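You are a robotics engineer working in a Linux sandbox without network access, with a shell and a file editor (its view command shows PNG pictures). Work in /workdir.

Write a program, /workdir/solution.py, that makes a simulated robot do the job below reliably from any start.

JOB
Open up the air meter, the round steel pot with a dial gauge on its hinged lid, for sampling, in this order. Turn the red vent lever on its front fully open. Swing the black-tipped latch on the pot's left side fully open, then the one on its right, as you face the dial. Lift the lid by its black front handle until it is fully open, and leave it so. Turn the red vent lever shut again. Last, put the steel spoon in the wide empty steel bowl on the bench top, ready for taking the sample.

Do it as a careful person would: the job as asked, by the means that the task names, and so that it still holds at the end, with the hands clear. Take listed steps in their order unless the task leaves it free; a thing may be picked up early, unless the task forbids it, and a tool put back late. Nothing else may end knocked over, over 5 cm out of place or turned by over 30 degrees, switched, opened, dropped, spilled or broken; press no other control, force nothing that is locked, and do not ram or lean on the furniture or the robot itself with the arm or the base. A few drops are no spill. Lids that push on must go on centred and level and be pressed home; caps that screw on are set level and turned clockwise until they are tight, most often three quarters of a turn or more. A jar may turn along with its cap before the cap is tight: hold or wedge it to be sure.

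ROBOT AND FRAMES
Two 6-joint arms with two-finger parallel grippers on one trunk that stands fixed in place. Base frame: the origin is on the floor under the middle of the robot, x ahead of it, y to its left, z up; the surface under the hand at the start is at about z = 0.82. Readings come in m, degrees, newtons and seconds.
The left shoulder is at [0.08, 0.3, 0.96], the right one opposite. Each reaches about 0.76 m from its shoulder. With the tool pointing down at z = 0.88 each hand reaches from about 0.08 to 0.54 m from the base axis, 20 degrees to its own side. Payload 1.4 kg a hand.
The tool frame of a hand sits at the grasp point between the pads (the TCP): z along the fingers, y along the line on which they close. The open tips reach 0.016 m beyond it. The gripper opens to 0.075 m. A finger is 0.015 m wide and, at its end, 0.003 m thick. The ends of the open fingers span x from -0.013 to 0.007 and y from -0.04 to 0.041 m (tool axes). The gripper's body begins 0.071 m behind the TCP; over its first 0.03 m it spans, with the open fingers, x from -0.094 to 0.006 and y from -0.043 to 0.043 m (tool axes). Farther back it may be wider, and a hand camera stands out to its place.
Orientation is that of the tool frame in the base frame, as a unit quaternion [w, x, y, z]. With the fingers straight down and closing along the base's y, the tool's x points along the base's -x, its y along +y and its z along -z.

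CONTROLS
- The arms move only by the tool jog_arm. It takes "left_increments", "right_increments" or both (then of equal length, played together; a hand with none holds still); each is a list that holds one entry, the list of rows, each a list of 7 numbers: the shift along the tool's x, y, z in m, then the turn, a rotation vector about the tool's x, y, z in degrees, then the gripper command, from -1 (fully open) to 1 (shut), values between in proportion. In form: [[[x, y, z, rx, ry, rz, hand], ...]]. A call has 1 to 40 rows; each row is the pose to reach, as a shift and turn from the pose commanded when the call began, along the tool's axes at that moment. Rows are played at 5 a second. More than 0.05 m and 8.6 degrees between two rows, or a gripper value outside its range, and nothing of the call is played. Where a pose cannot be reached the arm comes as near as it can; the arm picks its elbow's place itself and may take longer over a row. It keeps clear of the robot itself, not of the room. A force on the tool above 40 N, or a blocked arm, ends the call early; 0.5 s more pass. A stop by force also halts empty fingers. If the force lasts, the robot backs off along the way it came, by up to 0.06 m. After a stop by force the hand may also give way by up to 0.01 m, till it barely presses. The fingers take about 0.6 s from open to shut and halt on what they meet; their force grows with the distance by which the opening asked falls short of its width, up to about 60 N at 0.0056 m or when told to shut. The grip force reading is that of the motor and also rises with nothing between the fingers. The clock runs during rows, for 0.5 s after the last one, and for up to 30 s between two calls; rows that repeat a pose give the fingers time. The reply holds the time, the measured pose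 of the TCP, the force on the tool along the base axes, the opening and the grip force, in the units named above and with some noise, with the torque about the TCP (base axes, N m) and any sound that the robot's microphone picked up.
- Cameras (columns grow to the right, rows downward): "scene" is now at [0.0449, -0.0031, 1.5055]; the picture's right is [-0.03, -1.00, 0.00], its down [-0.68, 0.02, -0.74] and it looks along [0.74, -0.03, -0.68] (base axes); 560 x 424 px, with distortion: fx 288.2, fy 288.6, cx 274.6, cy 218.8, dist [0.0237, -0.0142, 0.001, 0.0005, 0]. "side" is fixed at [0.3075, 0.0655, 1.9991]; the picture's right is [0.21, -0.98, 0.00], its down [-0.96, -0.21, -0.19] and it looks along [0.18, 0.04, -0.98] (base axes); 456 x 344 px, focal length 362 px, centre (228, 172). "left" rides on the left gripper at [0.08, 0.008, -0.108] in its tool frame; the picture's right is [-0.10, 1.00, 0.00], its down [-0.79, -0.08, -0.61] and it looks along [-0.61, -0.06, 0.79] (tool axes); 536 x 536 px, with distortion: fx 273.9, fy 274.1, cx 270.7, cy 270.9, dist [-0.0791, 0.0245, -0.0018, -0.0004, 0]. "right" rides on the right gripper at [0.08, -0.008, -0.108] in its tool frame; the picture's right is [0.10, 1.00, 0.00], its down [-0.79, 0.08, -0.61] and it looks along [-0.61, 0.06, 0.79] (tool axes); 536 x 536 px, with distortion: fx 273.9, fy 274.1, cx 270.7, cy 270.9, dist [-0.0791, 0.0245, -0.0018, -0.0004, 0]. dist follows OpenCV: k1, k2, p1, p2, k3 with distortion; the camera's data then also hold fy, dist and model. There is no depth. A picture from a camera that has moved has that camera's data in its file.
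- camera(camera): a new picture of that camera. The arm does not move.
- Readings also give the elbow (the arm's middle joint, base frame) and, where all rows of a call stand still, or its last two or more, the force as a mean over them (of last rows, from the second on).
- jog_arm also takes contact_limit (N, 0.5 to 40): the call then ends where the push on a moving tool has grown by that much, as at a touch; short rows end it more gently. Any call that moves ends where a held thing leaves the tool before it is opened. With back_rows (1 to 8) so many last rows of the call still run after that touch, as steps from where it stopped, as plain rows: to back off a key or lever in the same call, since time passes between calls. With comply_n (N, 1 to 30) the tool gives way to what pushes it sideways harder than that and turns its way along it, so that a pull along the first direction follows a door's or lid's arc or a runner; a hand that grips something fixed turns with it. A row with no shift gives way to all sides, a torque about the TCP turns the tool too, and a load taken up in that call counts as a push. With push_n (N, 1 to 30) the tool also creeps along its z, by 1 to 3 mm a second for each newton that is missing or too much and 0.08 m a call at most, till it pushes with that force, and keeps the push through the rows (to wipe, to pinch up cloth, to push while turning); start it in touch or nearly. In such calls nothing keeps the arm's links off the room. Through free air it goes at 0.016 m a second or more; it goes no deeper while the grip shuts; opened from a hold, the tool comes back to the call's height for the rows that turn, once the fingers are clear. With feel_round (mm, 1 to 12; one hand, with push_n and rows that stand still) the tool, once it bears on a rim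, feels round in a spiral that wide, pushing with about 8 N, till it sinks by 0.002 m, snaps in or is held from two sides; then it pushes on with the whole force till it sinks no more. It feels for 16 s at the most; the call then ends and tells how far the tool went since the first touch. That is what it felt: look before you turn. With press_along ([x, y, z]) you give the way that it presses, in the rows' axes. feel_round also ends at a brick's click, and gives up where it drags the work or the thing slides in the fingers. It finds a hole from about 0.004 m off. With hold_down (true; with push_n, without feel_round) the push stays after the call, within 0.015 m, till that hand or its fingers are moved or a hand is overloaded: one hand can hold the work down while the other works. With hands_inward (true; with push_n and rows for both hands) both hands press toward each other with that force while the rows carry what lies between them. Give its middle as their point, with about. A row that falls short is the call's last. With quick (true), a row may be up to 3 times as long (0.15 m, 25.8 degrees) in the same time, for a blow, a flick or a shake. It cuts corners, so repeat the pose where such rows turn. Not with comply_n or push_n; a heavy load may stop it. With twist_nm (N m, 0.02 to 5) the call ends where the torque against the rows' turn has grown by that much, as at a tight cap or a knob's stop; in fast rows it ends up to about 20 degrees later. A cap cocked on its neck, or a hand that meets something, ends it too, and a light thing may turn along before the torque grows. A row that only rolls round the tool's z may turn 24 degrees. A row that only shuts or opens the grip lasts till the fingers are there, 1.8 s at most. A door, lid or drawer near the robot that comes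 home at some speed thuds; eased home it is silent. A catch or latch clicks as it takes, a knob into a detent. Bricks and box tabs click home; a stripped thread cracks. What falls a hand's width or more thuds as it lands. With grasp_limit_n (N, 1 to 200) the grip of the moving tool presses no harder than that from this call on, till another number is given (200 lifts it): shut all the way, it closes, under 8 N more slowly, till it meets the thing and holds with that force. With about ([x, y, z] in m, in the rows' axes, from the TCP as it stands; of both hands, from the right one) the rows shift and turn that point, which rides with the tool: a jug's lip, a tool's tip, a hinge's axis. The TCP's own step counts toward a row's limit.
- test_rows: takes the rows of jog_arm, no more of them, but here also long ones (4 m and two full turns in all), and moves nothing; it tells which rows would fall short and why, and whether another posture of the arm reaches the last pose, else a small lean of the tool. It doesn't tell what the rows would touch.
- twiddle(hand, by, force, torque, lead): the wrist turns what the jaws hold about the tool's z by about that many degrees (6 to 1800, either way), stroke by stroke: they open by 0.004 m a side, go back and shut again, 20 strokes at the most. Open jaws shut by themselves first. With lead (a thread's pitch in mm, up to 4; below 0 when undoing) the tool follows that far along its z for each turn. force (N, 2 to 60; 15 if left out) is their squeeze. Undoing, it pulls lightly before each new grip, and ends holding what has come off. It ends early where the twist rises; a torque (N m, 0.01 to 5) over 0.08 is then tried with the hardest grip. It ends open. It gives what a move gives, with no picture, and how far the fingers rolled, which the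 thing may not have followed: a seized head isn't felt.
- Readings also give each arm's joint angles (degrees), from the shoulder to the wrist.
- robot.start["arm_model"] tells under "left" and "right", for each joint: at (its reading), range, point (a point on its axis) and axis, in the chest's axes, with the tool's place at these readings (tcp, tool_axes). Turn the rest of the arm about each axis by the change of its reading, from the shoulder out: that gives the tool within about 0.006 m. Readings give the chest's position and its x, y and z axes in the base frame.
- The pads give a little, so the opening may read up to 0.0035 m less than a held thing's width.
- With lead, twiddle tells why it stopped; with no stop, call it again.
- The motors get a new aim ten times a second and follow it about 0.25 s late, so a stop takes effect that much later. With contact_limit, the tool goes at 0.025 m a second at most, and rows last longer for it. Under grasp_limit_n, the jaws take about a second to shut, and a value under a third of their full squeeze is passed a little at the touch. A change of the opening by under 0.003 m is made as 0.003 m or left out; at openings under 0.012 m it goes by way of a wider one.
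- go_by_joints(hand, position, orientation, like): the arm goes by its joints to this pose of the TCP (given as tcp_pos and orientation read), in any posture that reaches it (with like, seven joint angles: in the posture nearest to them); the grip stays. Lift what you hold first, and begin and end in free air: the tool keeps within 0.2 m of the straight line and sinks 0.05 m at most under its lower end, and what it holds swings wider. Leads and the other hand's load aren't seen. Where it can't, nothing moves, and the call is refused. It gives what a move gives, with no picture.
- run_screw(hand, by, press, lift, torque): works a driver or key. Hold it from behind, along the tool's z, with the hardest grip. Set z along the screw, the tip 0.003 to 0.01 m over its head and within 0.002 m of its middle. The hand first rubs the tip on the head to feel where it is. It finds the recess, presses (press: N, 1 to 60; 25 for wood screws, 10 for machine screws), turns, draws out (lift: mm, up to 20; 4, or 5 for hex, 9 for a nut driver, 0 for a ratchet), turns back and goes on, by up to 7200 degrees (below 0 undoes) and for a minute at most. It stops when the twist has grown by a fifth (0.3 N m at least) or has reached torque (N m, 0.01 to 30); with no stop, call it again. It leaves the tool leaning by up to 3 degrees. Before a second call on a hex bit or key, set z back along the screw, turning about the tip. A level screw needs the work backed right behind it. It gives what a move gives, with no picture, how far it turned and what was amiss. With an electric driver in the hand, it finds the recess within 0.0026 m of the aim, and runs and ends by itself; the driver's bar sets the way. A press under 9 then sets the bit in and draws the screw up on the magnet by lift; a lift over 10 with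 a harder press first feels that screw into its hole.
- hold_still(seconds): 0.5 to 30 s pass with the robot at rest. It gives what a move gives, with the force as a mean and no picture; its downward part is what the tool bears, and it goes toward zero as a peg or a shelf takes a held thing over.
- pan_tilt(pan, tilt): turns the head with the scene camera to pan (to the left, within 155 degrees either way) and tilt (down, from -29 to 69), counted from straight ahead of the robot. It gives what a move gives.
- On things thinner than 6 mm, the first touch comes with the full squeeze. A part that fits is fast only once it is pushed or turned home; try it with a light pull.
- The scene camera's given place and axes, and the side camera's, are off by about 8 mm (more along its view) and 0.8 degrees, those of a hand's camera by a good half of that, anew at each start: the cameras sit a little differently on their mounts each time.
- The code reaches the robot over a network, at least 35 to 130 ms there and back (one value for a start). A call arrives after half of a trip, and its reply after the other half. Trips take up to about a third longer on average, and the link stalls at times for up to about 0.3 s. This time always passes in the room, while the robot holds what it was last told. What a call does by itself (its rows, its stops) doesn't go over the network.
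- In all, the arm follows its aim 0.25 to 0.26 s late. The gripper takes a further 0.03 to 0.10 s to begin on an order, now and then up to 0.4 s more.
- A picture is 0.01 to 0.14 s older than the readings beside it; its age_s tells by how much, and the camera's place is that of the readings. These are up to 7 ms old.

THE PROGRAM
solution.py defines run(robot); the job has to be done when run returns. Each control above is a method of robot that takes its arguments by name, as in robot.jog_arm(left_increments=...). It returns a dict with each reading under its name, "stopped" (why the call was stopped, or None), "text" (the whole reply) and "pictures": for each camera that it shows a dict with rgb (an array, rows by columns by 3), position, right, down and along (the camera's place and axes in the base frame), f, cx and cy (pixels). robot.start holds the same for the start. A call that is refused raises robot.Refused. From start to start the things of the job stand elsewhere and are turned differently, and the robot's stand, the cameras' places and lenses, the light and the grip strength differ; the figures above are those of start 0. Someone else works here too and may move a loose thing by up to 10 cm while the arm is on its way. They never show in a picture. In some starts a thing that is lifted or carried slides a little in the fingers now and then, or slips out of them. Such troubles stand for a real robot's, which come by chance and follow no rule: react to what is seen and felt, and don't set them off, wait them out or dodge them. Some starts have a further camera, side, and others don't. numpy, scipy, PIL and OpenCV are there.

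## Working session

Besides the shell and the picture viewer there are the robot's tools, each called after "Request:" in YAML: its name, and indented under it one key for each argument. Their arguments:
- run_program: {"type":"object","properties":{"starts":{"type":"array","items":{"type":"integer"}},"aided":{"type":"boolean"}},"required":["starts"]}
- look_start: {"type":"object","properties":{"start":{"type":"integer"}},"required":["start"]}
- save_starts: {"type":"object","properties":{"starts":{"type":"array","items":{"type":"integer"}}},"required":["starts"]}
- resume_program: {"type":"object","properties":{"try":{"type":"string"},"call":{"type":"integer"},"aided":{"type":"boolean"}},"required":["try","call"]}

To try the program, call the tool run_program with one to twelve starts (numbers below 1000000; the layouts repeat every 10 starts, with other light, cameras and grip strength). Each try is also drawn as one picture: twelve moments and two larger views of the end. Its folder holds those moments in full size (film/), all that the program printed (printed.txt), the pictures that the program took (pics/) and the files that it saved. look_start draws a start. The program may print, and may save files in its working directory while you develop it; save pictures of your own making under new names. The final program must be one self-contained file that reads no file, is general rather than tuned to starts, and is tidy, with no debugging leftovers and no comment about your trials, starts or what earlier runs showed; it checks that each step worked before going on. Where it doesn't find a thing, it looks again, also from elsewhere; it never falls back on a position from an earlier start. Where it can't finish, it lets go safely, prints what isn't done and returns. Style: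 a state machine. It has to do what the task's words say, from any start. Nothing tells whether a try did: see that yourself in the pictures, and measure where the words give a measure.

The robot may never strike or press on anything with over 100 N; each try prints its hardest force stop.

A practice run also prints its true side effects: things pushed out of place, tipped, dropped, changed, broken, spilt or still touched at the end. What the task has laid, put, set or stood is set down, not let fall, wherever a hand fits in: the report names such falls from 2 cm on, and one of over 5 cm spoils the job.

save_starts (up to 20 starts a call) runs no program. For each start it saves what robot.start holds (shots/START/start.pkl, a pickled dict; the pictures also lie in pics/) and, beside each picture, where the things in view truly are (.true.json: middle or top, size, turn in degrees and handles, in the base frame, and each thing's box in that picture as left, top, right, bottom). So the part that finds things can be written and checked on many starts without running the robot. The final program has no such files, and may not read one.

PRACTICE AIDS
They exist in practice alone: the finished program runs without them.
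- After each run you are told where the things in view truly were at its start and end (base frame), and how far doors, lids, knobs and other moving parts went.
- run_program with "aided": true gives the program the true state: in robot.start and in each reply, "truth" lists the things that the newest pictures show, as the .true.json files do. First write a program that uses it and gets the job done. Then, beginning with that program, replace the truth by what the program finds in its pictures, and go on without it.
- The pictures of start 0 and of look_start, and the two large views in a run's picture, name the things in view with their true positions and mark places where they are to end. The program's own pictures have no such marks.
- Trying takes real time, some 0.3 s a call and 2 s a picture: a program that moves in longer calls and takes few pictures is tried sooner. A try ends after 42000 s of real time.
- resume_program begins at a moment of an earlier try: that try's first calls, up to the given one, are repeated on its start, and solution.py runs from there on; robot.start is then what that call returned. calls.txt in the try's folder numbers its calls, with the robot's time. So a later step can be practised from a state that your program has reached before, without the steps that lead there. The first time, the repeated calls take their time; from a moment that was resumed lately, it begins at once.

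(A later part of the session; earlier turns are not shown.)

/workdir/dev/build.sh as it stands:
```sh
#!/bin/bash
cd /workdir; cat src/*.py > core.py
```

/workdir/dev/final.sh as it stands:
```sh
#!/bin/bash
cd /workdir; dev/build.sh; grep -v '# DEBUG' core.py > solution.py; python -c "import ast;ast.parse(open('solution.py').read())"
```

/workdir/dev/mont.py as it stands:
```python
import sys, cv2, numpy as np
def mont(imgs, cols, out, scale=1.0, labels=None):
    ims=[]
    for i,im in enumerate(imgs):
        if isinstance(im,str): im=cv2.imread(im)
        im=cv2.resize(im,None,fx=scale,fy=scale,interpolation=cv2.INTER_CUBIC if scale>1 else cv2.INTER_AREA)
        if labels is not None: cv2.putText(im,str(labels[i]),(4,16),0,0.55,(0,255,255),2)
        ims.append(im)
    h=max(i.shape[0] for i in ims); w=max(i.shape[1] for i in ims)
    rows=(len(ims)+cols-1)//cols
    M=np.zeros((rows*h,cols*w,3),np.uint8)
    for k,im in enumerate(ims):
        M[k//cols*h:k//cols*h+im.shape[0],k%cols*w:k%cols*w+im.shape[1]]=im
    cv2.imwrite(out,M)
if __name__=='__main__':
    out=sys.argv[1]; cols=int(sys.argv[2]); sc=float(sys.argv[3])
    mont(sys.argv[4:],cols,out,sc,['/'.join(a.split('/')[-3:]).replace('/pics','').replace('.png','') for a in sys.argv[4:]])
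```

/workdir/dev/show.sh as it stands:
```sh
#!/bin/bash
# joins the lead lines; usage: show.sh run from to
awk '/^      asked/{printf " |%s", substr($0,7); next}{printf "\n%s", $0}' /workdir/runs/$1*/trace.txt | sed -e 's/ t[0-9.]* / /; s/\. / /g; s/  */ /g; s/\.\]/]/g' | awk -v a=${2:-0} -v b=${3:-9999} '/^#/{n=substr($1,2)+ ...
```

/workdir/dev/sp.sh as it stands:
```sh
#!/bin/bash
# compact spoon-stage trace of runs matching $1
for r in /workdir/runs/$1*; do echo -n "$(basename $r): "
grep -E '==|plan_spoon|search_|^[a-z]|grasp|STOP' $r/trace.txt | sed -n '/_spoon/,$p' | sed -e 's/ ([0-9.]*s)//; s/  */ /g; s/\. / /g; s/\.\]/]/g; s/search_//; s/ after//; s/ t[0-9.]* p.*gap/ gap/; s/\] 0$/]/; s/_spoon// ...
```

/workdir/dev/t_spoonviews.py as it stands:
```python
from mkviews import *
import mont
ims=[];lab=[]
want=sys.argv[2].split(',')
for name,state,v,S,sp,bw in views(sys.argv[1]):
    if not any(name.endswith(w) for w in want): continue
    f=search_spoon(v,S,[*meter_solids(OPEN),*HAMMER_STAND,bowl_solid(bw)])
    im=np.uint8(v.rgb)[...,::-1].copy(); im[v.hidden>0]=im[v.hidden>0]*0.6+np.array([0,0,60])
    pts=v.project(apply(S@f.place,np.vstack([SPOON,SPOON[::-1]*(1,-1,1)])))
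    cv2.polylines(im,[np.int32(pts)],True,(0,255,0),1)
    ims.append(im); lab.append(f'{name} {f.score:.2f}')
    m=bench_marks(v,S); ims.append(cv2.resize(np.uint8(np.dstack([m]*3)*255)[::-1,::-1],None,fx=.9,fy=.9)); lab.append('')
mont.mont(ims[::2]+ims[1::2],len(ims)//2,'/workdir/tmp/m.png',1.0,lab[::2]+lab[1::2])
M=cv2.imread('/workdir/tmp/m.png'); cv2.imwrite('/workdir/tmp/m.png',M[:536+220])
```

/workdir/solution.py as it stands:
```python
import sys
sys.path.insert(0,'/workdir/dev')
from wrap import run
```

Request:
run_program:
  starts: [60,61,62,63,64,65,66,67,68,69]

```text
start 60: the program ran to its end; ended at 316 s after 193 calls; force stops 0; side effects: none; picture: runs/025_start60/film.png
truly, at the start (base frame, m): air content meter petcock middle [0.437, 0.15, 0.983], turned to 0.0 degrees (shut 0.0, open 90.0); air content meter left clamp middle [0.58, 0.284, 1.016], turned to 0.0 degrees (shut 0.0, open 60.0); air content meter right clamp middle [0.58, 0.016, 1.016], turned to 0.0 degrees (shut 0.0, open 60.0); air content meter lid middle [0.577, 0.148, 1.082], turned to -0.0 degrees (shut 0.0, open 80.0); sampling spoon middle [0.528, -0.1, 0.829], turned -44.0 degrees; weighing bowl middle [0.546, -0.292, 0.86], turned 170.0 degrees; island south second drawer middle [0.537, -0.4, 0.673], slid to 0.0 (shut 0.0, open 0.26); air content meter main valve button middle [0.54, 0.215, 1.095], slid to -0.0 (shut 0.0, open 0.004); rag middle [0.614, 0.41, 0.826], its own corners [[0.607, 0.46, 0.821], [0.527, 0.397, 0.821], [0.576, 0.335, 0.821], [0.706, 0.376, 0.821]], 68% lying open; porous stone middle [0.497, 0.13, 0.655], turned -131.0 degrees; porous stone middle [0.544, 0.207, 0.655], turned -23.0 degrees; island south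 first drawer middle [0.537, 0.15, 0.673], slid to 0.0 (shut 0.0, open 0.26); air content meter gauge needle middle [0.522, 0.155, 1.16], turned to -0.0 degrees (shut 0.0, open 270.0)
truly, at the end (base frame, m): air content meter petcock middle [0.437, 0.15, 0.983], turned to -0.0 degrees (shut 0.0, open 90.0); air content meter left clamp middle [0.58, 0.333, 0.969], turned to 60.0 degrees (shut 0.0, open 60.0); air content meter right clamp middle [0.58, -0.033, 0.969], turned to 60.0 degrees (shut 0.0, open 60.0); air content meter lid middle [0.716, 0.148, 1.194], turned to 80.0 degrees (shut 0.0, open 80.0); sampling spoon middle [0.559, -0.263, 0.875], turned -108.0 degrees; weighing bowl middle [0.546, -0.292, 0.86], turned 170.0 degrees; rag middle [0.614, 0.41, 0.826], its own corners [[0.607, 0.46, 0.821], [0.527, 0.397, 0.821], [0.576, 0.335, 0.821], [0.706, 0.376, 0.821]], 68% lying open; drop-hammer tester hammer middle [0.581, -0.5, 1.305], slid to 0.299 (shut -0.045, open 0.3); island south second drawer middle [0.537, -0.4, 0.673], slid to 0.0 (shut 0.0, open 0.26)
truly, parts that move: air content meter petcock turns from 0 (shut) to 90 (open) degrees: 0 at the start, 0 to 90 on the way, -0 at the end; air content meter left clamp turns from 0 (shut) to 60 (open) degrees: 0 at the start, 0 to 60 on the way, 60 at the end; air content meter right clamp turns from 0 (shut) to 60 (open) degrees: 0 at the start, 0 to 60 on the way, 60 at the end; air content meter lid turns from 0 (shut) to 80 (open) degrees: -0 at the start, -0 to 80 on the way, 80 at the end; island south second drawer slides from 0 (shut) to 260 (open) mm: 0 at the start, 0 to 0 on the way, 0 at the end; air content meter main valve button slides from 0 (shut) to 4 (open) mm: -0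 at the start, -0 to -0 on the way, -0 at the end; island south first drawer slides from 0 (shut) to 260 (open) mm: 0 at the start, 0 to 0 on the way, 0 at the end; air content meter gauge needle turns from 0 (shut) to 270 (open) degrees: -0 at the start, -0 to -0 on the way, 0 at the end
The air meter is open, its vent is shut and the spoon is in the bowl.

start 61: the program ran to its end; ended at 328 s after 196 calls; force stops 0; side effects: none; picture: runs/025_start61/film.png
truly, at the start (base frame, m): air content meter petcock middle [0.437, 0.15, 0.983], turned to 0.0 degrees (shut 0.0, open 90.0); air content meter left clamp middle [0.58, 0.284, 1.016], turned to 0.0 degrees (shut 0.0, open 60.0); air content meter right clamp middle [0.58, 0.016, 1.016], turned to 0.0 degrees (shut 0.0, open 60.0); air content meter lid middle [0.577, 0.148, 1.082], turned to -0.0 degrees (shut 0.0, open 80.0); sampling spoon middle [0.539, -0.089, 0.829], turned 109.0 degrees; weighing bowl middle [0.487, -0.295, 0.86], turned -90.0 degrees; air content meter main valve button middle [0.54, 0.215, 1.095], slid to -0.0 (shut 0.0, open 0.004); island south second drawer middle [0.537, -0.4, 0.673], slid to 0.0 (shut 0.0, open 0.26); rag middle [0.614, 0.41, 0.826], its own corners [[0.607, 0.46, 0.821], [0.527, 0.397, 0.821], [0.576, 0.335, 0.821], [0.706, 0.376, 0.821]], 68% lying open; porous stone middle [0.497, 0.13, 0.655], turned -131.0 degrees; porous stone middle [0.544, 0.207, 0.655], turned -23.0 degrees; island south first drawer middle [0.537, 0.15, 0.673], slid to 0.0 (shut 0.0, open 0.26); air content meter gauge needle middle [0.522, 0.155, 1.16], turned to -0.0 degrees (shut 0.0, open 270.0)
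truly, at the end (base frame, m): air content meter petcock middle [0.437, 0.15, 0.983], turned to -0.0 degrees (shut 0.0, open 90.0); air content meter left clamp middle [0.58, 0.333, 0.969], turned to 60.0 degrees (shut 0.0, open 60.0); air content meter right clamp middle [0.58, -0.033, 0.969], turned to 60.0 degrees (shut 0.0, open 60.0); air content meter lid middle [0.716, 0.148, 1.194], turned to 80.0 degrees (shut 0.0, open 80.0); sampling spoon middle [0.513, -0.308, 0.874], turned 150.0 degrees; weighing bowl middle [0.487, -0.295, 0.86], turned -90.0 degrees; rag middle [0.614, 0.41, 0.826], its own corners [[0.607, 0.46, 0.821], [0.527, 0.397, 0.821], [0.576, 0.335, 0.821], [0.706, 0.376, 0.821]], 68% lying open; drop-hammer tester hammer middle [0.581, -0.5, 1.305], slid to 0.299 (shut -0.045, open 0.3); island south second drawer middle [0.537, -0.4, 0.673], slid to 0.0 (shut 0.0, open 0.26)
truly, parts that move: air content meter petcock turns from 0 (shut) to 90 (open) degrees: 0 at the start, 0 to 90 on the way, -0 at the end; air content meter left clamp turns from 0 (shut) to 60 (open) degrees: 0 at the start, 0 to 60 on the way, 60 at the end; air content meter right clamp turns from 0 (shut) to 60 (open) degrees: 0 at the start, 0 to 60 on the way, 60 at the end; air content meter lid turns from 0 (shut) to 80 (open) degrees: -0 at the start, -0 to 80 on the way, 80 at the end; air content meter main valve button slides from 0 (shut) to 4 (open) mm: -0 at the start, -0 to -0 on the way, -0 at the end; island south second drawer slides from 0 (shut) to 260 (open) mm: 0 at the start, 0 to 0 on the way, 0 at the end; island south first drawer slides from 0 (shut) to 260 (open) mm: 0 at the start, 0 to 0 on the way, 0 at the end; air content meter gauge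 needle turns from 0 (shut) to 270 (open) degrees: -0 at the start, -0 to -0 on the way, 0 at the end
The air meter is open, its vent is shut and the spoon is in the bowl.

start 62: the program ran to its end; ended at 322 s after 191 calls; force stops 0; side effects: none; picture: runs/025_start62/film.png
truly, at the start (base frame, m): air content meter petcock middle [0.437, 0.05, 0.983], turned to 0.0 degrees (shut 0.0, open 90.0); air content meter left clamp middle [0.58, 0.184, 1.016], turned to 0.0 degrees (shut 0.0, open 60.0); air content meter right clamp middle [0.58, -0.084, 1.016], turned to 0.0 degrees (shut 0.0, open 60.0); air content meter lid middle [0.577, 0.048, 1.082], turned to -0.0 degrees (shut 0.0, open 80.0); sampling spoon middle [0.522, -0.15, 0.829], turned 10.0 degrees; weighing bowl middle [0.578, -0.337, 0.86], turned 61.0 degrees; rag middle [0.614, 0.31, 0.826], its own corners [[0.607, 0.36, 0.821], [0.527, 0.297, 0.821], [0.576, 0.235, 0.821], [0.706, 0.276, 0.821]], 68% lying open; air content meter main valve button middle [0.54, 0.115, 1.095], slid to -0.0 (shut 0.0, open 0.004); island south second drawer middle [0.537, -0.5, 0.673], slid to 0.0 (shut 0.0, open 0.26); island south first drawer middle [0.537, 0.05, 0.673], slid to 0.0 (shut 0.0, open 0.26); air content meter gauge needle middle [0.522, 0.055, 1.16], turned to -0.0 degrees (shut 0.0, open 270.0)
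truly, at the end (base frame, m): air content meter petcock middle [0.437, 0.05, 0.983], turned to -0.0 degrees (shut 0.0, open 90.0); air content meter left clamp middle [0.58, 0.233, 0.969], turned to 60.0 degrees (shut 0.0, open 60.0); air content meter right clamp middle [0.58, -0.133, 0.969], turned to 60.0 degrees (shut 0.0, open 60.0); air content meter lid middle [0.716, 0.048, 1.194], turned to 80.0 degrees (shut 0.0, open 80.0); sampling spoon middle [0.682, -0.282, 0.876], turned -68.0 degrees; weighing bowl middle [0.677, -0.323, 0.86], turned 62.0 degrees; rag middle [0.614, 0.31, 0.826], its own corners [[0.607, 0.36, 0.821], [0.527, 0.297, 0.821], [0.576, 0.235, 0.821], [0.706, 0.276, 0.821]], 68% lying open; island south second drawer middle [0.537, -0.5, 0.673], slid to 0.0 (shut 0.0, open 0.26)
truly, parts that move: air content meter petcock turns from 0 (shut) to 90 (open) degrees: 0 at the start, 0 to 90 on the way, -0 at the end; air content meter left clamp turns from 0 (shut) to 60 (open) degrees: 0 at the start, 0 to 60 on the way, 60 at the end; air content meter right clamp turns from 0 (shut) to 60 (open) degrees: 0 at the start, 0 to 60 on the way, 60 at the end; air content meter lid turns from 0 (shut) to 80 (open) degrees: -0 at the start, -0 to 80 on the way, 80 at the end; air content meter main valve button slides from 0 (shut) to 4 (open) mm: -0 at the start, -0 to -0 on the way, -0 at the end; island south second drawer slides from 0 (shut) to 260 (open) mm: 0 at the start, 0 to 0 on the way, 0 at the end; island south first drawer slides from 0 (shut) to 260 (open) mm: 0 at the start, 0 to 0 on the way, 0 at the end; air content meter gauge needle turns from 0 (shut) to 270 (open) degrees: -0 at the start, -0 to -0 on the way, -0 at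 the end
The air meter is open, its vent is shut and the spoon is in the bowl.

start 63: the program ran to its end; ended at 376 s after 202 calls; force stops 0; side effects: none; picture: runs/025_start63/film.png
truly, at the start (base frame, m): air content meter petcock middle [0.415, 0.557, 0.983], turned to 0.0 degrees (shut 0.0, open 90.0); air content meter left clamp middle [0.422, 0.752, 1.016], turned to 0.0 degrees (shut 0.0, open 60.0); air content meter right clamp middle [0.611, 0.563, 1.016], turned to 0.0 degrees (shut 0.0, open 60.0); air content meter lid middle [0.515, 0.654, 1.082], turned to -0.0 degrees (shut 0.0, open 80.0); sampling spoon middle [0.614, 0.497, 0.829], turned -139.0 degrees; weighing bowl middle [0.765, 0.277, 0.86], turned -45.0 degrees; rag middle [0.356, 0.865, 0.826], its own corners [[0.316, 0.896, 0.821], [0.304, 0.795, 0.821], [0.383, 0.785, 0.821], [0.445, 0.907, 0.821]], 68% lying open; air content meter main valve button middle [0.442, 0.675, 1.095], slid to -0.0 (shut 0.0, open 0.004); island south first drawer middle [0.486, 0.627, 0.673], slid to 0.0 (shut 0.0, open 0.26)
truly, at the end (base frame, m): air content meter petcock middle [0.415, 0.557, 0.983], turned to -0.0 degrees (shut 0.0, open 90.0); air content meter left clamp middle [0.387, 0.787, 0.969], turned to 60.0 degrees (shut 0.0, open 60.0); air content meter right clamp middle [0.646, 0.528, 0.969], turned to 60.0 degrees (shut 0.0, open 60.0); air content meter lid middle [0.613, 0.752, 1.194], turned to 80.0 degrees (shut 0.0, open 80.0); sampling spoon middle [0.787, 0.279, 0.872], turned 162.0 degrees; weighing bowl middle [0.765, 0.277, 0.86], turned -45.0 degrees
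truly, parts that move: air content meter petcock turns from 0 (shut) to 90 (open) degrees: 0 at the start, 0 to 90 on the way, -0 at the end; air content meter left clamp turns from 0 (shut) to 60 (open) degrees: 0 at the start, 0 to 60 on the way, 60 at the end; air content meter right clamp turns from 0 (shut) to 60 (open) degrees: 0 at the start, 0 to 60 on the way, 60 at the end; air content meter lid turns from 0 (shut) to 80 (open) degrees: -0 at the start, -0 to 80 on the way, 80 at the end; air content meter main valve button slides from 0 (shut) to 4 (open) mm: -0 at the start, -0 to -0 on the way, -0 at the end; island south first drawer slides from 0 (shut) to 260 (open) mm: 0 at the start, 0 to 0 on the way, 0 at the end; air content meter pump lever turns from -28 (shut) to 0 (open) degrees: -28 at the start, -28 to -28 on the way, -28 at the end; air content meter gauge needle turns from 0 (shut) to 270 (open) degrees: -0 at the start, -0 to -0 on the way, -0 at the end
The air meter is open, its vent is shut and the spoon is in the bowl.

start 64: the program ran to its end; ended at 648 s after 277 calls; force stops 0; side effects: none; picture: runs/025_start64/film.png
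truly, at the start (base frame, m): air content meter petcock middle [0.415, 0.557, 0.983], turned to 0.0 degrees (shut 0.0, open 90.0); air content meter left clamp middle [0.422, 0.752, 1.016], turned to 0.0 degrees (shut 0.0, open 60.0); air content meter right clamp middle [0.611, 0.563, 1.016], turned to 0.0 degrees (shut 0.0, open 60.0); air content meter lid middle [0.515, 0.654, 1.082], turned to -0.0 degrees (shut 0.0, open 80.0); sampling spoon middle [0.643, 0.419, 0.829], turned -128.0 degrees; weighing bowl middle [0.801, 0.31, 0.86], turned -137.0 degrees; rag middle [0.356, 0.865, 0.826], its own corners [[0.316, 0.896, 0.821], [0.304, 0.795, 0.821], [0.383, 0.785, 0.821], [0.445, 0.907, 0.821]], 68% lying open; air content meter main valve button middle [0.442, 0.675, 1.095], slid to -0.0 (shut 0.0, open 0.004); island south first drawer middle [0.486, 0.627, 0.673], slid to 0.0 (shut 0.0, open 0.26)
truly, at the end (base frame, m): air content meter petcock middle [0.415, 0.557, 0.983], turned to -0.0 degrees (shut 0.0, open 90.0); air content meter left clamp middle [0.387, 0.787, 0.969], turned to 60.0 degrees (shut 0.0, open 60.0); air content meter right clamp middle [0.646, 0.528, 0.969], turned to 60.0 degrees (shut 0.0, open 60.0); air content meter lid middle [0.613, 0.752, 1.194], turned to 80.0 degrees (shut 0.0, open 80.0); sampling spoon middle [0.832, 0.315, 0.874], turned -170.0 degrees; weighing bowl middle [0.801, 0.31, 0.86], turned -137.0 degrees
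truly, parts that move: air content meter petcock turns from 0 (shut) to 90 (open) degrees: 0 at the start, 0 to 90 on the way, -0 at the end; air content meter left clamp turns from 0 (shut) to 60 (open) degrees: 0 at the start, 0 to 60 on the way, 60 at the end; air content meter right clamp turns from 0 (shut) to 60 (open) degrees: 0 at the start, 0 to 60 on the way, 60 at the end; air content meter lid turns from 0 (shut) to 80 (open) degrees: -0 at the start, -0 to 80 on the way, 80 at the end; air content meter main valve button slides from 0 (shut) to 4 (open) mm: -0 at the start, -0 to -0 on the way, -0 at the end; island south first drawer slides from 0 (shut) to 260 (open) mm: 0 at the start, 0 to 0 on the way, 0 at the end; air content meter pump lever turns from -28 (shut) to 0 (open) degrees: -28 at the start, -28 to -28 on the way, -28 at the end; air content meter gauge needle turns from 0 (shut) to 270 (open) degrees: -0 at the start, -0 to -0 on the way, -0 at the end
Setback in take_spoon: the spoon is not where it was seen
Setback in lay_spoon: the left hand was stopped: stopped in row 10 (left hand): the held thing left the tool; the commanded pose is now the measured one
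The air meter is open, its vent is shut and the spoon is in the bowl.

start 65: the program ran to its end; ended at 310 s after 189 calls; force stops 0; side effects: none; picture: runs/025_start65/film.png
truly, at the start (base frame, m): air content meter petcock middle [0.437, 0.05, 0.983], turned to 0.0 degrees (shut 0.0, open 90.0); air content meter left clamp middle [0.58, 0.184, 1.016], turned to 0.0 degrees (shut 0.0, open 60.0); air content meter right clamp middle [0.58, -0.084, 1.016], turned to 0.0 degrees (shut 0.0, open 60.0); air content meter lid middle [0.577, 0.048, 1.082], turned to -0.0 degrees (shut 0.0, open 80.0); sampling spoon middle [0.453, -0.171, 0.829], turned 129.0 degrees; weighing bowl middle [0.502, -0.398, 0.86], turned -84.0 degrees; rag middle [0.614, 0.31, 0.826], its own corners [[0.607, 0.36, 0.821], [0.527, 0.297, 0.821], [0.576, 0.235, 0.821], [0.706, 0.276, 0.821]], 68% lying open; air content meter main valve button middle [0.54, 0.115, 1.095], slid to -0.0 (shut 0.0, open 0.004); island south first drawer middle [0.537, 0.05, 0.673], slid to 0.0 (shut 0.0, open 0.26); porous stone middle [0.497, 0.03, 0.655], turned -131.0 degrees; island south second drawer middle [0.537, -0.5, 0.673], slid to 0.0 (shut 0.0, open 0.26); air content meter gauge needle middle [0.522, 0.055, 1.16], turned to -0.0 degrees (shut 0.0, open 270.0)
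truly, at the end (base frame, m): air content meter petcock middle [0.437, 0.05, 0.983], turned to -0.0 degrees (shut 0.0, open 90.0); air content meter left clamp middle [0.58, 0.233, 0.969], turned to 60.0 degrees (shut 0.0, open 60.0); air content meter right clamp middle [0.58, -0.133, 0.969], turned to 60.0 degrees (shut 0.0, open 60.0); air content meter lid middle [0.716, 0.048, 1.194], turned to 80.0 degrees (shut 0.0, open 80.0); sampling spoon middle [0.528, -0.411, 0.875], turned 149.0 degrees; weighing bowl middle [0.502, -0.398, 0.86], turned -84.0 degrees; rag middle [0.614, 0.31, 0.826], its own corners [[0.607, 0.36, 0.821], [0.527, 0.297, 0.821], [0.576, 0.235, 0.821], [0.706, 0.276, 0.821]], 68% lying open; island south second drawer middle [0.537, -0.5, 0.673], slid to 0.0 (shut 0.0, open 0.26)
truly, parts that move: air content meter petcock turns from 0 (shut) to 90 (open) degrees: 0 at the start, 0 to 90 on the way, -0 at the end; air content meter left clamp turns from 0 (shut) to 60 (open) degrees: 0 at the start, 0 to 60 on the way, 60 at the end; air content meter right clamp turns from 0 (shut) to 60 (open) degrees: 0 at the start, 0 to 60 on the way, 60 at the end; air content meter lid turns from 0 (shut) to 80 (open) degrees: -0 at the start, -0 to 80 on the way, 80 at the end; air content meter main valve button slides from 0 (shut) to 4 (open) mm: -0 at the start, -0 to -0 on the way, -0 at the end; island south first drawer slides from 0 (shut) to 260 (open) mm: 0 at the start, 0 to 0 on the way, 0 at the end; island south second drawer slides from 0 (shut) to 260 (open) mm: 0 at the start, 0 to 0 on the way, 0 at the end; air content meter gauge needle turns from 0 (shut) to 270 (open) degrees: -0 at the start, -0 to -0 on the way, -0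 at the end
The air meter is open, its vent is shut and the spoon is in the bowl.

start 66: the program ran to its end; ended at 355 s after 204 calls; force stops 0; side effects: none; picture: runs/025_start66/film.png
truly, at the start (base frame, m): air content meter petcock middle [0.437, 0.2, 0.983], turned to 0.0 degrees (shut 0.0, open 90.0); air content meter left clamp middle [0.58, 0.334, 1.016], turned to 0.0 degrees (shut 0.0, open 60.0); air content meter right clamp middle [0.58, 0.066, 1.016], turned to 0.0 degrees (shut 0.0, open 60.0); air content meter lid middle [0.577, 0.198, 1.082], turned to -0.0 degrees (shut 0.0, open 80.0); sampling spoon middle [0.459, 0.004, 0.829], turned -104.0 degrees; weighing bowl middle [0.51, -0.223, 0.86], turned 101.0 degrees; air content meter main valve button middle [0.54, 0.265, 1.095], slid to -0.0 (shut 0.0, open 0.004); island south second drawer middle [0.537, -0.35, 0.673], slid to 0.0 (shut 0.0, open 0.26); porous stone middle [0.497, 0.18, 0.655], turned -131.0 degrees; island south first drawer middle [0.537, 0.2, 0.673], slid to 0.0 (shut 0.0, open 0.26); rag middle [0.614, 0.46, 0.826], its own corners [[0.607, 0.51, 0.821], [0.527, 0.447, 0.821], [0.576, 0.385, 0.821], [0.706, 0.426, 0.821]], 68% lying open; air content meter pump lever middle [0.499, 0.14, 1.249], turned to -28.0 degrees (shut -28.0, open 0.0)
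truly, at the end (base frame, m): air content meter petcock middle [0.437, 0.2, 0.983], turned to -0.0 degrees (shut 0.0, open 90.0); air content meter left clamp middle [0.58, 0.383, 0.969], turned to 60.0 degrees (shut 0.0, open 60.0); air content meter right clamp middle [0.58, 0.017, 0.969], turned to 60.0 degrees (shut 0.0, open 60.0); air content meter lid middle [0.716, 0.198, 1.194], turned to 80.0 degrees (shut 0.0, open 80.0); sampling spoon middle [0.535, -0.211, 0.873], turned -151.0 degrees; weighing bowl middle [0.51, -0.223, 0.86], turned 101.0 degrees; drop-hammer tester hammer middle [0.581, -0.45, 1.305], slid to 0.299 (shut -0.045, open 0.3); rag middle [0.614, 0.46, 0.826], its own corners [[0.607, 0.51, 0.821], [0.527, 0.447, 0.821], [0.576, 0.385, 0.821], [0.706, 0.426, 0.821]], 68% lying open; island south second drawer middle [0.537, -0.35, 0.673], slid to 0.0 (shut 0.0, open 0.26)
truly, parts that move: air content meter petcock turns from 0 (shut) to 90 (open) degrees: 0 at the start, 0 to 90 on the way, -0 at the end; air content meter left clamp turns from 0 (shut) to 60 (open) degrees: 0 at the start, 0 to 60 on the way, 60 at the end; air content meter right clamp turns from 0 (shut) to 60 (open) degrees: 0 at the start, 0 to 60 on the way, 60 at the end; air content meter lid turns from 0 (shut) to 80 (open) degrees: -0 at the start, -0 to 80 on the way, 80 at the end; air content meter main valve button slides from 0 (shut) to 4 (open) mm: -0 at the start, -0 to -0 on the way, -0 at the end; island south second drawer slides from 0 (shut) to 260 (open) mm: 0 at the start, 0 to 0 on the way, 0 at the end; island south first drawer slides from 0 (shut) to 260 (open) mm: 0 at the start, 0 to 0 on the way, 0 at the end; air content meter pump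 lever turns from -28 (shut) to 0 (open) degrees: -28 at the start, -28 to -28 on the way, -28 at the end
Setback in take_spoon: the spoon is not in the fingers
The air meter is open, its vent is shut and the spoon is in the bowl.

start 67: the program ran to its end; ended at 318 s after 192 calls; force stops 0; side effects: none; picture: runs/025_start67/film.png
truly, at the start (base frame, m): air content meter petcock middle [0.437, 0.15, 0.983], turned to 0.0 degrees (shut 0.0, open 90.0); air content meter left clamp middle [0.58, 0.284, 1.016], turned to 0.0 degrees (shut 0.0, open 60.0); air content meter right clamp middle [0.58, 0.016, 1.016], turned to 0.0 degrees (shut 0.0, open 60.0); air content meter lid middle [0.577, 0.148, 1.082], turned to -0.0 degrees (shut 0.0, open 80.0); sampling spoon middle [0.508, -0.091, 0.829], turned -37.0 degrees; weighing bowl middle [0.487, -0.295, 0.86], turned -90.0 degrees; air content meter main valve button middle [0.54, 0.215, 1.095], slid to -0.0 (shut 0.0, open 0.004); island south second drawer middle [0.537, -0.4, 0.673], slid to 0.0 (shut 0.0, open 0.26); rag middle [0.614, 0.41, 0.826], its own corners [[0.607, 0.46, 0.821], [0.527, 0.397, 0.821], [0.576, 0.335, 0.821], [0.706, 0.376, 0.821]], 68% lying open; porous stone middle [0.497, 0.13, 0.655], turned -131.0 degrees; porous stone middle [0.544, 0.207, 0.655], turned -23.0 degrees; island south first drawer middle [0.537, 0.15, 0.673], slid to 0.0 (shut 0.0, open 0.26); air content meter gauge needle middle [0.522, 0.155, 1.16], turned to -0.0 degrees (shut 0.0, open 270.0)
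truly, at the end (base frame, m): air content meter petcock middle [0.437, 0.15, 0.983], turned to -0.0 degrees (shut 0.0, open 90.0); air content meter left clamp middle [0.58, 0.333, 0.969], turned to 60.0 degrees (shut 0.0, open 60.0); air content meter right clamp middle [0.58, -0.033, 0.969], turned to 60.0 degrees (shut 0.0, open 60.0); air content meter lid middle [0.716, 0.148, 1.194], turned to 80.0 degrees (shut 0.0, open 80.0); sampling spoon middle [0.486, -0.263, 0.874], turned -91.0 degrees; weighing bowl middle [0.487, -0.295, 0.86], turned -90.0 degrees; rag middle [0.614, 0.41, 0.826], its own corners [[0.607, 0.46, 0.821], [0.527, 0.397, 0.821], [0.576, 0.335, 0.821], [0.706, 0.376, 0.821]], 68% lying open; drop-hammer tester hammer middle [0.581, -0.5, 1.305], slid to 0.299 (shut -0.045, open 0.3); island south second drawer middle [0.537, -0.4, 0.673], slid to 0.0 (shut 0.0, open 0.26)
truly, parts that move: air content meter petcock turns from 0 (shut) to 90 (open) degrees: 0 at the start, 0 to 90 on the way, -0 at the end; air content meter left clamp turns from 0 (shut) to 60 (open) degrees: 0 at the start, 0 to 60 on the way, 60 at the end; air content meter right clamp turns from 0 (shut) to 60 (open) degrees: 0 at the start, 0 to 60 on the way, 60 at the end; air content meter lid turns from 0 (shut) to 80 (open) degrees: -0 at the start, -0 to 80 on the way, 80 at the end; air content meter main valve button slides from 0 (shut) to 4 (open) mm: -0 at the start, -0 to -0 on the way, -0 at the end; island south second drawer slides from 0 (shut) to 260 (open) mm: 0 at the start, 0 to 0 on the way, 0 at the end; island south first drawer slides from 0 (shut) to 260 (open) mm: 0 at the start, 0 to 0 on the way, 0 at the end; air content meter gauge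 needle turns from 0 (shut) to 270 (open) degrees: -0 at the start, -0 to -0 on the way, -0 at the end
The air meter is open, its vent is shut and the spoon is in the bowl.

start 68: the program ran to its end; ended at 310 s after 192 calls; force stops 1, the hardest at 46 N; side effects: none; picture: runs/025_start68/film.png
truly, at the start (base frame, m): air content meter petcock middle [0.437, 0.05, 0.983], turned to 0.0 degrees (shut 0.0, open 90.0); air content meter left clamp middle [0.58, 0.184, 1.016], turned to 0.0 degrees (shut 0.0, open 60.0); air content meter right clamp middle [0.58, -0.084, 1.016], turned to 0.0 degrees (shut 0.0, open 60.0); air content meter lid middle [0.577, 0.048, 1.082], turned to -0.0 degrees (shut 0.0, open 80.0); sampling spoon middle [0.484, -0.192, 0.829], turned -117.0 degrees; weighing bowl middle [0.487, -0.395, 0.86], turned -90.0 degrees; rag middle [0.614, 0.31, 0.826], its own corners [[0.607, 0.36, 0.821], [0.527, 0.297, 0.821], [0.576, 0.235, 0.821], [0.706, 0.276, 0.821]], 68% lying open; air content meter main valve button middle [0.54, 0.115, 1.095], slid to -0.0 (shut 0.0, open 0.004); porous stone middle [0.544, 0.107, 0.655], turned -23.0 degrees; island south first drawer middle [0.537, 0.05, 0.673], slid to 0.0 (shut 0.0, open 0.26); porous stone middle [0.497, 0.03, 0.655], turned -131.0 degrees; island south second drawer middle [0.537, -0.5, 0.673], slid to 0.0 (shut 0.0, open 0.26); air content meter gauge needle middle [0.522, 0.055, 1.16], turned to -0.0 degrees (shut 0.0, open 270.0)
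truly, at the end (base frame, m): air content meter petcock middle [0.437, 0.05, 0.983], turned to -0.0 degrees (shut 0.0, open 90.0); air content meter left clamp middle [0.58, 0.233, 0.969], turned to 60.0 degrees (shut 0.0, open 60.0); air content meter right clamp middle [0.58, -0.133, 0.969], turned to 60.0 degrees (shut 0.0, open 60.0); air content meter lid middle [0.716, 0.048, 1.194], turned to 80.0 degrees (shut 0.0, open 80.0); sampling spoon middle [0.513, -0.39, 0.874], turned -165.0 degrees; weighing bowl middle [0.487, -0.395, 0.86], turned -90.0 degrees; rag middle [0.614, 0.31, 0.826], its own corners [[0.607, 0.36, 0.821], [0.527, 0.297, 0.821], [0.576, 0.235, 0.821], [0.706, 0.276, 0.821]], 68% lying open
truly, parts that move: air content meter petcock turns from 0 (shut) to 90 (open) degrees: 0 at the start, 0 to 90 on the way, -0 at the end; air content meter left clamp turns from 0 (shut) to 60 (open) degrees: 0 at the start, 0 to 60 on the way, 60 at the end; air content meter right clamp turns from 0 (shut) to 60 (open) degrees: 0 at the start, 0 to 60 on the way, 60 at the end; air content meter lid turns from 0 (shut) to 80 (open) degrees: -0 at the start, -0 to 80 on the way, 80 at the end; air content meter main valve button slides from 0 (shut) to 4 (open) mm: -0 at the start, -0 to -0 on the way, -0 at the end; island south first drawer slides from 0 (shut) to 260 (open) mm: 0 at the start, 0 to 0 on the way, 0 at the end; island south second drawer slides from 0 (shut) to 260 (open) mm: 0 at the start, 0 to 0 on the way, 0 at the end; air content meter gauge needle turns from 0 (shut) to 270 (open) degrees: -0 at the start, -0 to -0 on the way, -0 at the end
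The air meter is open, its vent is shut and the spoon is in the bowl.

start 69: the program ran to its end; ended at 305 s after 187 calls; force stops 0; side effects: none; picture: runs/025_start69/film.png
truly, at the start (base frame, m): air content meter petcock middle [0.437, 0.15, 0.983], turned to 0.0 degrees (shut 0.0, open 90.0); air content meter left clamp middle [0.58, 0.284, 1.016], turned to 0.0 degrees (shut 0.0, open 60.0); air content meter right clamp middle [0.58, 0.016, 1.016], turned to 0.0 degrees (shut 0.0, open 60.0); air content meter lid middle [0.577, 0.148, 1.082], turned to -0.0 degrees (shut 0.0, open 80.0); sampling spoon middle [0.455, -0.093, 0.829], turned 83.0 degrees; weighing bowl middle [0.487, -0.295, 0.86], turned -90.0 degrees; air content meter main valve button middle [0.54, 0.215, 1.095], slid to -0.0 (shut 0.0, open 0.004); island south second drawer middle [0.537, -0.4, 0.673], slid to 0.0 (shut 0.0, open 0.26); rag middle [0.614, 0.41, 0.826], its own corners [[0.607, 0.46, 0.821], [0.527, 0.397, 0.821], [0.576, 0.335, 0.821], [0.706, 0.376, 0.821]], 68% lying open; porous stone middle [0.497, 0.13, 0.655], turned -131.0 degrees; porous stone middle [0.544, 0.207, 0.655], turned -23.0 degrees; island south first drawer middle [0.537, 0.15, 0.673], slid to 0.0 (shut 0.0, open 0.26)
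truly, at the end (base frame, m): air content meter petcock middle [0.437, 0.15, 0.983], turned to -0.0 degrees (shut 0.0, open 90.0); air content meter left clamp middle [0.58, 0.333, 0.969], turned to 60.0 degrees (shut 0.0, open 60.0); air content meter right clamp middle [0.58, -0.033, 0.969], turned to 60.0 degrees (shut 0.0, open 60.0); air content meter lid middle [0.716, 0.148, 1.194], turned to 80.0 degrees (shut 0.0, open 80.0); sampling spoon middle [0.489, -0.267, 0.874], turned -90.0 degrees; weighing bowl middle [0.487, -0.295, 0.86], turned -90.0 degrees; rag middle [0.614, 0.41, 0.826], its own corners [[0.607, 0.46, 0.821], [0.527, 0.397, 0.821], [0.576, 0.335, 0.821], [0.706, 0.376, 0.821]], 68% lying open; drop-hammer tester hammer middle [0.581, -0.5, 1.305], slid to 0.299 (shut -0.045, open 0.3); island south second drawer middle [0.537, -0.4, 0.673], slid to 0.0 (shut 0.0, open 0.26)
truly, parts that move: air content meter petcock turns from 0 (shut) to 90 (open) degrees: 0 at the start, 0 to 90 on the way, -0 at the end; air content meter left clamp turns from 0 (shut) to 60 (open) degrees: 0 at the start, 0 to 60 on the way, 60 at the end; air content meter right clamp turns from 0 (shut) to 60 (open) degrees: 0 at the start, 0 to 60 on the way, 60 at the end; air content meter lid turns from 0 (shut) to 80 (open) degrees: -0 at the start, -0 to 80 on the way, 80 at the end; air content meter main valve button slides from 0 (shut) to 4 (open) mm: -0 at the start, -0 to -0 on the way, -0 at the end; island south second drawer slides from 0 (shut) to 260 (open) mm: 0 at the start, 0 to 0 on the way, 0 at the end; island south first drawer slides from 0 (shut) to 260 (open) mm: 0 at the start, 0 to 0 on the way, 0 at the end; air content meter pump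 lever turns from -28 (shut) to 0 (open) degrees: -28 at the start, -28 to -28 on the way, -28 at the end
The air meter is open, its vent is shut and the spoon is in the bowl.
```

```bash
cd /workdir && dev/final.sh; dev/sp.sh 025_start64; dev/sp.sh 025_start66; dev/sp.sh 025_start62; grep -B8 -A3 STOP runs/025_start68/trace.txt | cut -c1-200
```

```text
025_start64:  == find 162; bowl 0.72 [-45 -442]; spoon 0.52 [-76 -262] -172; == inspect_bowl 165; bowl 0.73 [-43 -449]; == take 167; plan 2.4 left s-14 lean25 tilt27 f1 None; bowl 0.64 [-39 -444]; spoon 0.55 [-78 -257] -172; bowl 0.17 [-116 -279]; spoon 0.34 [-38 -194] -171; == recover 172; == find 176; bowl 0.73 [-44 -443]; spoon 0.64 [-30 -199] -170; == inspect_bowl 179; bowl 0.73 [-43 -448]; == take 181; plan 1.5 left s59 lean0 tilt36 f1 [-110 -239] 114; bowl 0.19 [-113 -296]; spoon 0.58 [-24 -193] -170; bowl 0.00 None; spoon 0.51 [-42 -195] -173;#191 grasp l gap37.5/26 ; == turn 191;#193 turn l gap1.5/26 STOP stopped in row 3 (left hand): the held thing left the tool; the commanded pose is now the measured one ; == take 196; plan 3.6 left s-32 lean-12 tilt27 f1 None; bowl 0.46 [-47 -439]; spoon 0.62 [-62 -246] 134; == take 201; plan 3.0 left s-14 lean-12 tilt36 f1 [-102 -206] 119; bowl 0.17 [25 -261]; spoon 0.62 [-60 -244] 135; bowl 0.08 [-143 -193]; spoon 0.55 [-57 -246] 133;#210 grasp l gap2.0/33 ; == turn 210; == take 215; plan 3.7 left s-32 lean-12 tilt27 f1 None; bowl 0.52 [-48 -438]; spoon 0.58 [-109 -212] 144; == take 219; plan 3.4 left s-32 lean-12 tilt27 f1 None; bowl 0.57 [-45 -442]; spoon 0.49 [-107 -213] 143; bowl 0.11 [-63 -181]; spoon 0.43 [-107 -211] 144;#228 grasp l gap9.5/29 ; == lay 228;#229 glide l gap0.0/30 STOP stopped in row 10 (left hand): the held thing left the tool; the commanded pose is now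 the measured one ; == recover 229; == check_bowl 236; bowl 0.76 [-44 -449]; == find 239; bowl 0.67 [-42 -444]; spoon 0.24 [254 -506] -175; bowl 0.77 [-46 -447]; spoon 0.21 [-165 -776] 87; bowl 0.76 [-45 -447]; spoon 0.52 [-94 -169] 143; == inspect_bowl 246; bowl 0.71 [-44 -448]; == take 248; plan 3.2 left s-14 lean-12 tilt27 f1 None; bowl 0.22 [43 -315]; spoon 0.55 [-101 -169] 146; bowl 0.14 [-112 -239]; spoon 0.52 [-103 -168] 146;#258 grasp l gap8.1/27 ; == lay 258; bowl 0.16 [37 -395]; bowl 0.64 [-49 -443]; bowl 0.00 None; == check_bowl 271; bowl 0.67 [-43 -450]; == check_meter 274;
025_start66:  == find 152; bowl 0.79 [-73 -420]; spoon 0.61 [-123 -193] -106; == inspect_bowl 155; bowl 0.75 [-74 -419]; == take 157; plan 5.4 right s12 lean0 tilt14 f1 None; bowl 0.27 [161 -34]; spoon 0.57 [-123 -195] -102; bowl 0.20 [-42 -157]; spoon 0.57 [-125 -189] -104;#167 grasp r gap0.0/23 ; == recover 167; == find 173; bowl 0.64 [-67 -423]; spoon 0.68 [-114 -262] -113; == inspect_bowl 176; bowl 0.73 [-72 -420]; == take 178; plan 5.4 right s14 lean12 tilt0 f1 None; bowl 0.47 [-72 -420]; spoon 0.63 [-120 -262] -112; bowl 0.39 [-72 -420]; spoon 0.62 [-116 -261] -115;#188 grasp r gap6.1/31 ; == lay 188; bowl 0.49 [-69 -419]; bowl 0.57 [-69 -420]; == check_bowl 198; bowl 0.74 [-73 -421]; == check_meter 201;
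025_start62:  == find 157; bowl 0.72 [-3 -385]; spoon 0.57 [-57 -202] 10; == inspect_bowl 160; bowl 0.76 [-5 -387]; == take 162; plan 5.5 right s-38 lean0 tilt-27 f0 None; bowl 0.25 [-17 -318]; spoon 0.61 [-57 -198] 10; bowl 0.09 [-186 -270]; spoon 0.62 [-55 -199] 10;#172 grasp r gap8.8/28 ; == lay 172; bowl 0.64 [97 -377]; == lay 175; bowl 0.67 [99 -371]; bowl 0.62 [99 -368]; == check_bowl 185; bowl 0.57 [105 -369]; == check_meter 188;
#129 lead l t201.4 p[7 -2 499] e[-8 -12 -1] r[1 0 -2] F[-9 2 -4] gap11.6/21 
      asked 65.4 felt 66.0 pull 6.6 off [-4. -2. -1. -1. -1.  0.]
#130 lead l t202.6 p[32 -2 510] e[-11 -11 8] r[1 -1 -2] F[-8 2 -3] gap11.6/21 
      asked 71.0 felt 71.5 pull 6.0 off [-4. -3. -1. -1. -1.  0.]
#131 lead l t203.8 p[58 -2 518] e[-14 -9 16] r[-0 -2 -1] F[-5 -0 1] gap11.2/21 
      asked 76.5 felt 76.8 pull 5.4 off [-3. -4.  0.  0. -2.  0.]
#132 lead l t204.9 p[78 -2 523] e[-16 -8 20] r[-1 -2 -0] F[-7 -1 -0] gap11.2/20 
      asked 80.6 felt 80.8 pull 4.9 off [-3. -4.  0. -1. -3.  0.]
#133 lead l t206.2 p[79 -4 524] e[-19 -8 20] r[-1 -2 0] F[-5 1 -3] gap11.2/21 STOP stopped in row 3 (left hand): the force on the tool passed its limit at 46 N (the readings are from after the stop); 
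      asked 81.4 felt 81.0 pull 4.5 off [-2. -5.  1. -1. -3.  0.]
#134 relax l t207.0 p[79 -4 524] e[-0 -0 0] r[0 0 -0] F[-6 2 -3] gap11.2/20 
#135 open_to l t208.6 p[75 -6 529] e[-4 -2 5] r[-0 -1 -0] F[0 -1 0] gap34.3/0 
```

```bash
cd /workdir/dev && python mkviews.py 025 022 023 024 && python t_spoonviews.py '025_start64' '#184l,#186l' && python t_close.py '02[2-5]*' | grep '|' | cut -c1-120; cd ..; dev/show.sh 025_start64 187 196 | cut -c1-130
```

```text
022s53#160l el0.48 d188 sc0.51 al0.44 wide 0.45 [0 0 0] | first [0 0 0] seeded 0.45 [0 0 0]
022s53#175l el0.71 d176 sc0.52 al0.48 wide 0.49 [-1  0  0] | first [3 3 1] seeded 0.48 [0 0 1]
023s53#160l el0.55 d229 sc0.54 al0.51 wide 0.52 [-1  0 -1] | first [1 1 0] seeded 0.52 [0 0 0]
023s53#175l el0.74 d170 sc0.56 al0.55 wide 0.55 [0 0 0] | first [-2  1 -1] seeded 0.55 [0 0 0]
024s44#165l el0.66 d188 sc0.51 al0.50 wide 0.51 [0 0 0] | first [ 0 -1  1] seeded 0.50 [0 0 0]
025s60#172r el0.99 d193 sc0.56 al0.50 wide 0.50 [0 0 0] | first [-2  0  1] seeded 0.50 [2 3 3]
025s61#170r el0.86 d170 sc0.51 al0.55 wide 0.55 [-1  0  0] | first [-35 -35  -1] seeded 0.05 [-26 -28  -4]
025s61#173r el0.92 d237 sc0.70 al0.67 wide 0.67 [1 1 0] | first [-6  0  1] seeded 0.67 [0 0 0]
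025s61#175r el0.88 d195 sc0.67 al0.62 wide 0.65 [-1  2  2] | first [ 1 -1 -1] seeded 0.63 [-1  0  0]
025s62#167r el0.58 d220 sc0.62 al0.59 wide 0.59 [0 1 0] | first [-1  1  1] seeded 0.60 [0 1 0]
025s63#164l el0.46 d203 sc0.50 al0.45 wide 0.46 [0 0 0] | first [-2  0  0] seeded 0.46 [0 0 0]
025s63#179l el0.83 d190 sc0.58 al0.51 wide 0.51 [0 0 0] | first [ 1 -1 -1] seeded 0.51 [1 0 0]
025s64#172l el0.57 d217 sc0.34 al0.28 wide 0.37 [-10  -1   3] | first [49 56 -1] seeded 0.05 [55 53  2]
025s64#186l el0.49 d228 sc0.51 al0.38 wide 0.42 [-15   1   2] | first [-17   0   3] seeded 0.43 [-14   1   2]
025s64#203l el0.66 d238 sc0.62 al0.55 wide 0.55 [0 0 0] | first [ 1  3 -1] seeded 0.55 [0 0 0]
025s64#205l el0.61 d184 sc0.55 al0.44 wide 0.44 [0 0 0] | first [3 1 2] seeded 0.44 [0 0 0]
025s64#221l el0.80 d230 sc0.49 al0.45 wide 0.45 [0 1 1] | first [2 1 1] seeded 0.46 [0 0 1]
025s64#223l el0.77 d172 sc0.43 al0.44 wide 0.43 [-1  0  0] | first [-1  2 -1] seeded 0.44 [ 1  0 -1]
025s64#253l el0.72 d184 sc0.52 al0.45 wide 0.45 [0 0 0] | first [-2  0  1] seeded 0.45 [1 0 0]
025s65#168r el0.88 d205 sc0.51 al0.55 wide 0.55 [0 0 0] | first [ 2 -2 -2] seeded 0.55 [ 0  0 -1]
025s66#162r el0.78 d202 sc0.57 al0.55 wide 0.55 [0 0 0] | first [5 3 2] seeded 0.55 [0 0 0]
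025s66#183r el0.87 d196 sc0.62 al0.61 wide 0.61 [0 0 0] | first [ 2 -3  3] seeded 0.61 [0 0 0]
025s67#171r el0.72 d214 sc0.59 al0.48 wide 0.49 [ 1 -2 -2] | first [ 4 -4 -1] seeded 0.49 [-2 -1  0]
025s68#169r el0.89 d205 sc0.61 al0.56 wide 0.56 [0 0 0] | first [-1 -2  0] seeded 0.56 [0 0 0]
025s69#166r el0.73 d221 sc0.58 al0.53 wide 0.53 [-2  0  0] | first [-2 -3 -4] seeded 0.53 [0 0 0]
#187 open_to l p[-109 -207 69] e[-1 0 4] r[0 -0 0] F[-5 3 -1] gap64.0/0 
#188 glide l p[-105 -205 44] e[-0 -2 6] r[-0 -1 0] F[0 -2 2] gap64.0/0 
#189 settle l p[-105 -204 39] e[0 -3 8] r[-1 -1 0] F[0 -0 1] gap64.0/0 
#190 touch_down l p[-105 -203 14] e[9 -6 22] r[-1 -3 0] F[1 -2 6] gap63.9/0 
#191 grasp l p[-105 -204 14] e[9 -6 22] r[-1 -3 -0] F[-1 1 5] gap37.5/26 
 == turn_spoon after 191
#192 glide l p[-108 -201 17] e[-3 0 -7] r[1 0 -0] F[-3 3 -2] gap37.4/26 
#193 turn_spoon l p[-112 -200 30] e[23 -19 7] r[-2 -1 62] F[0 0 0] gap1.5/26 STOP stopped in row 3 (left hand): the held thing lef
#194 glide l p[-128 -183 28] e[9 -3 13] r[-1 -3 0] F[-3 1 1] gap1.4/32 
#195 open_to l p[-130 -183 27] e[7 -2 12] r[-1 -2 0] F[-0 -0 1] gap63.8/0 
#196 glide l p[-163 -128 107] e[-3 0 -9] r[1 1 0] F[1 0 -3] gap63.8/0 
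 == take_spoon after 196
 plan_spoon 3.6 left s-32 lean-12 tilt27 f1 None (1.2s)
```

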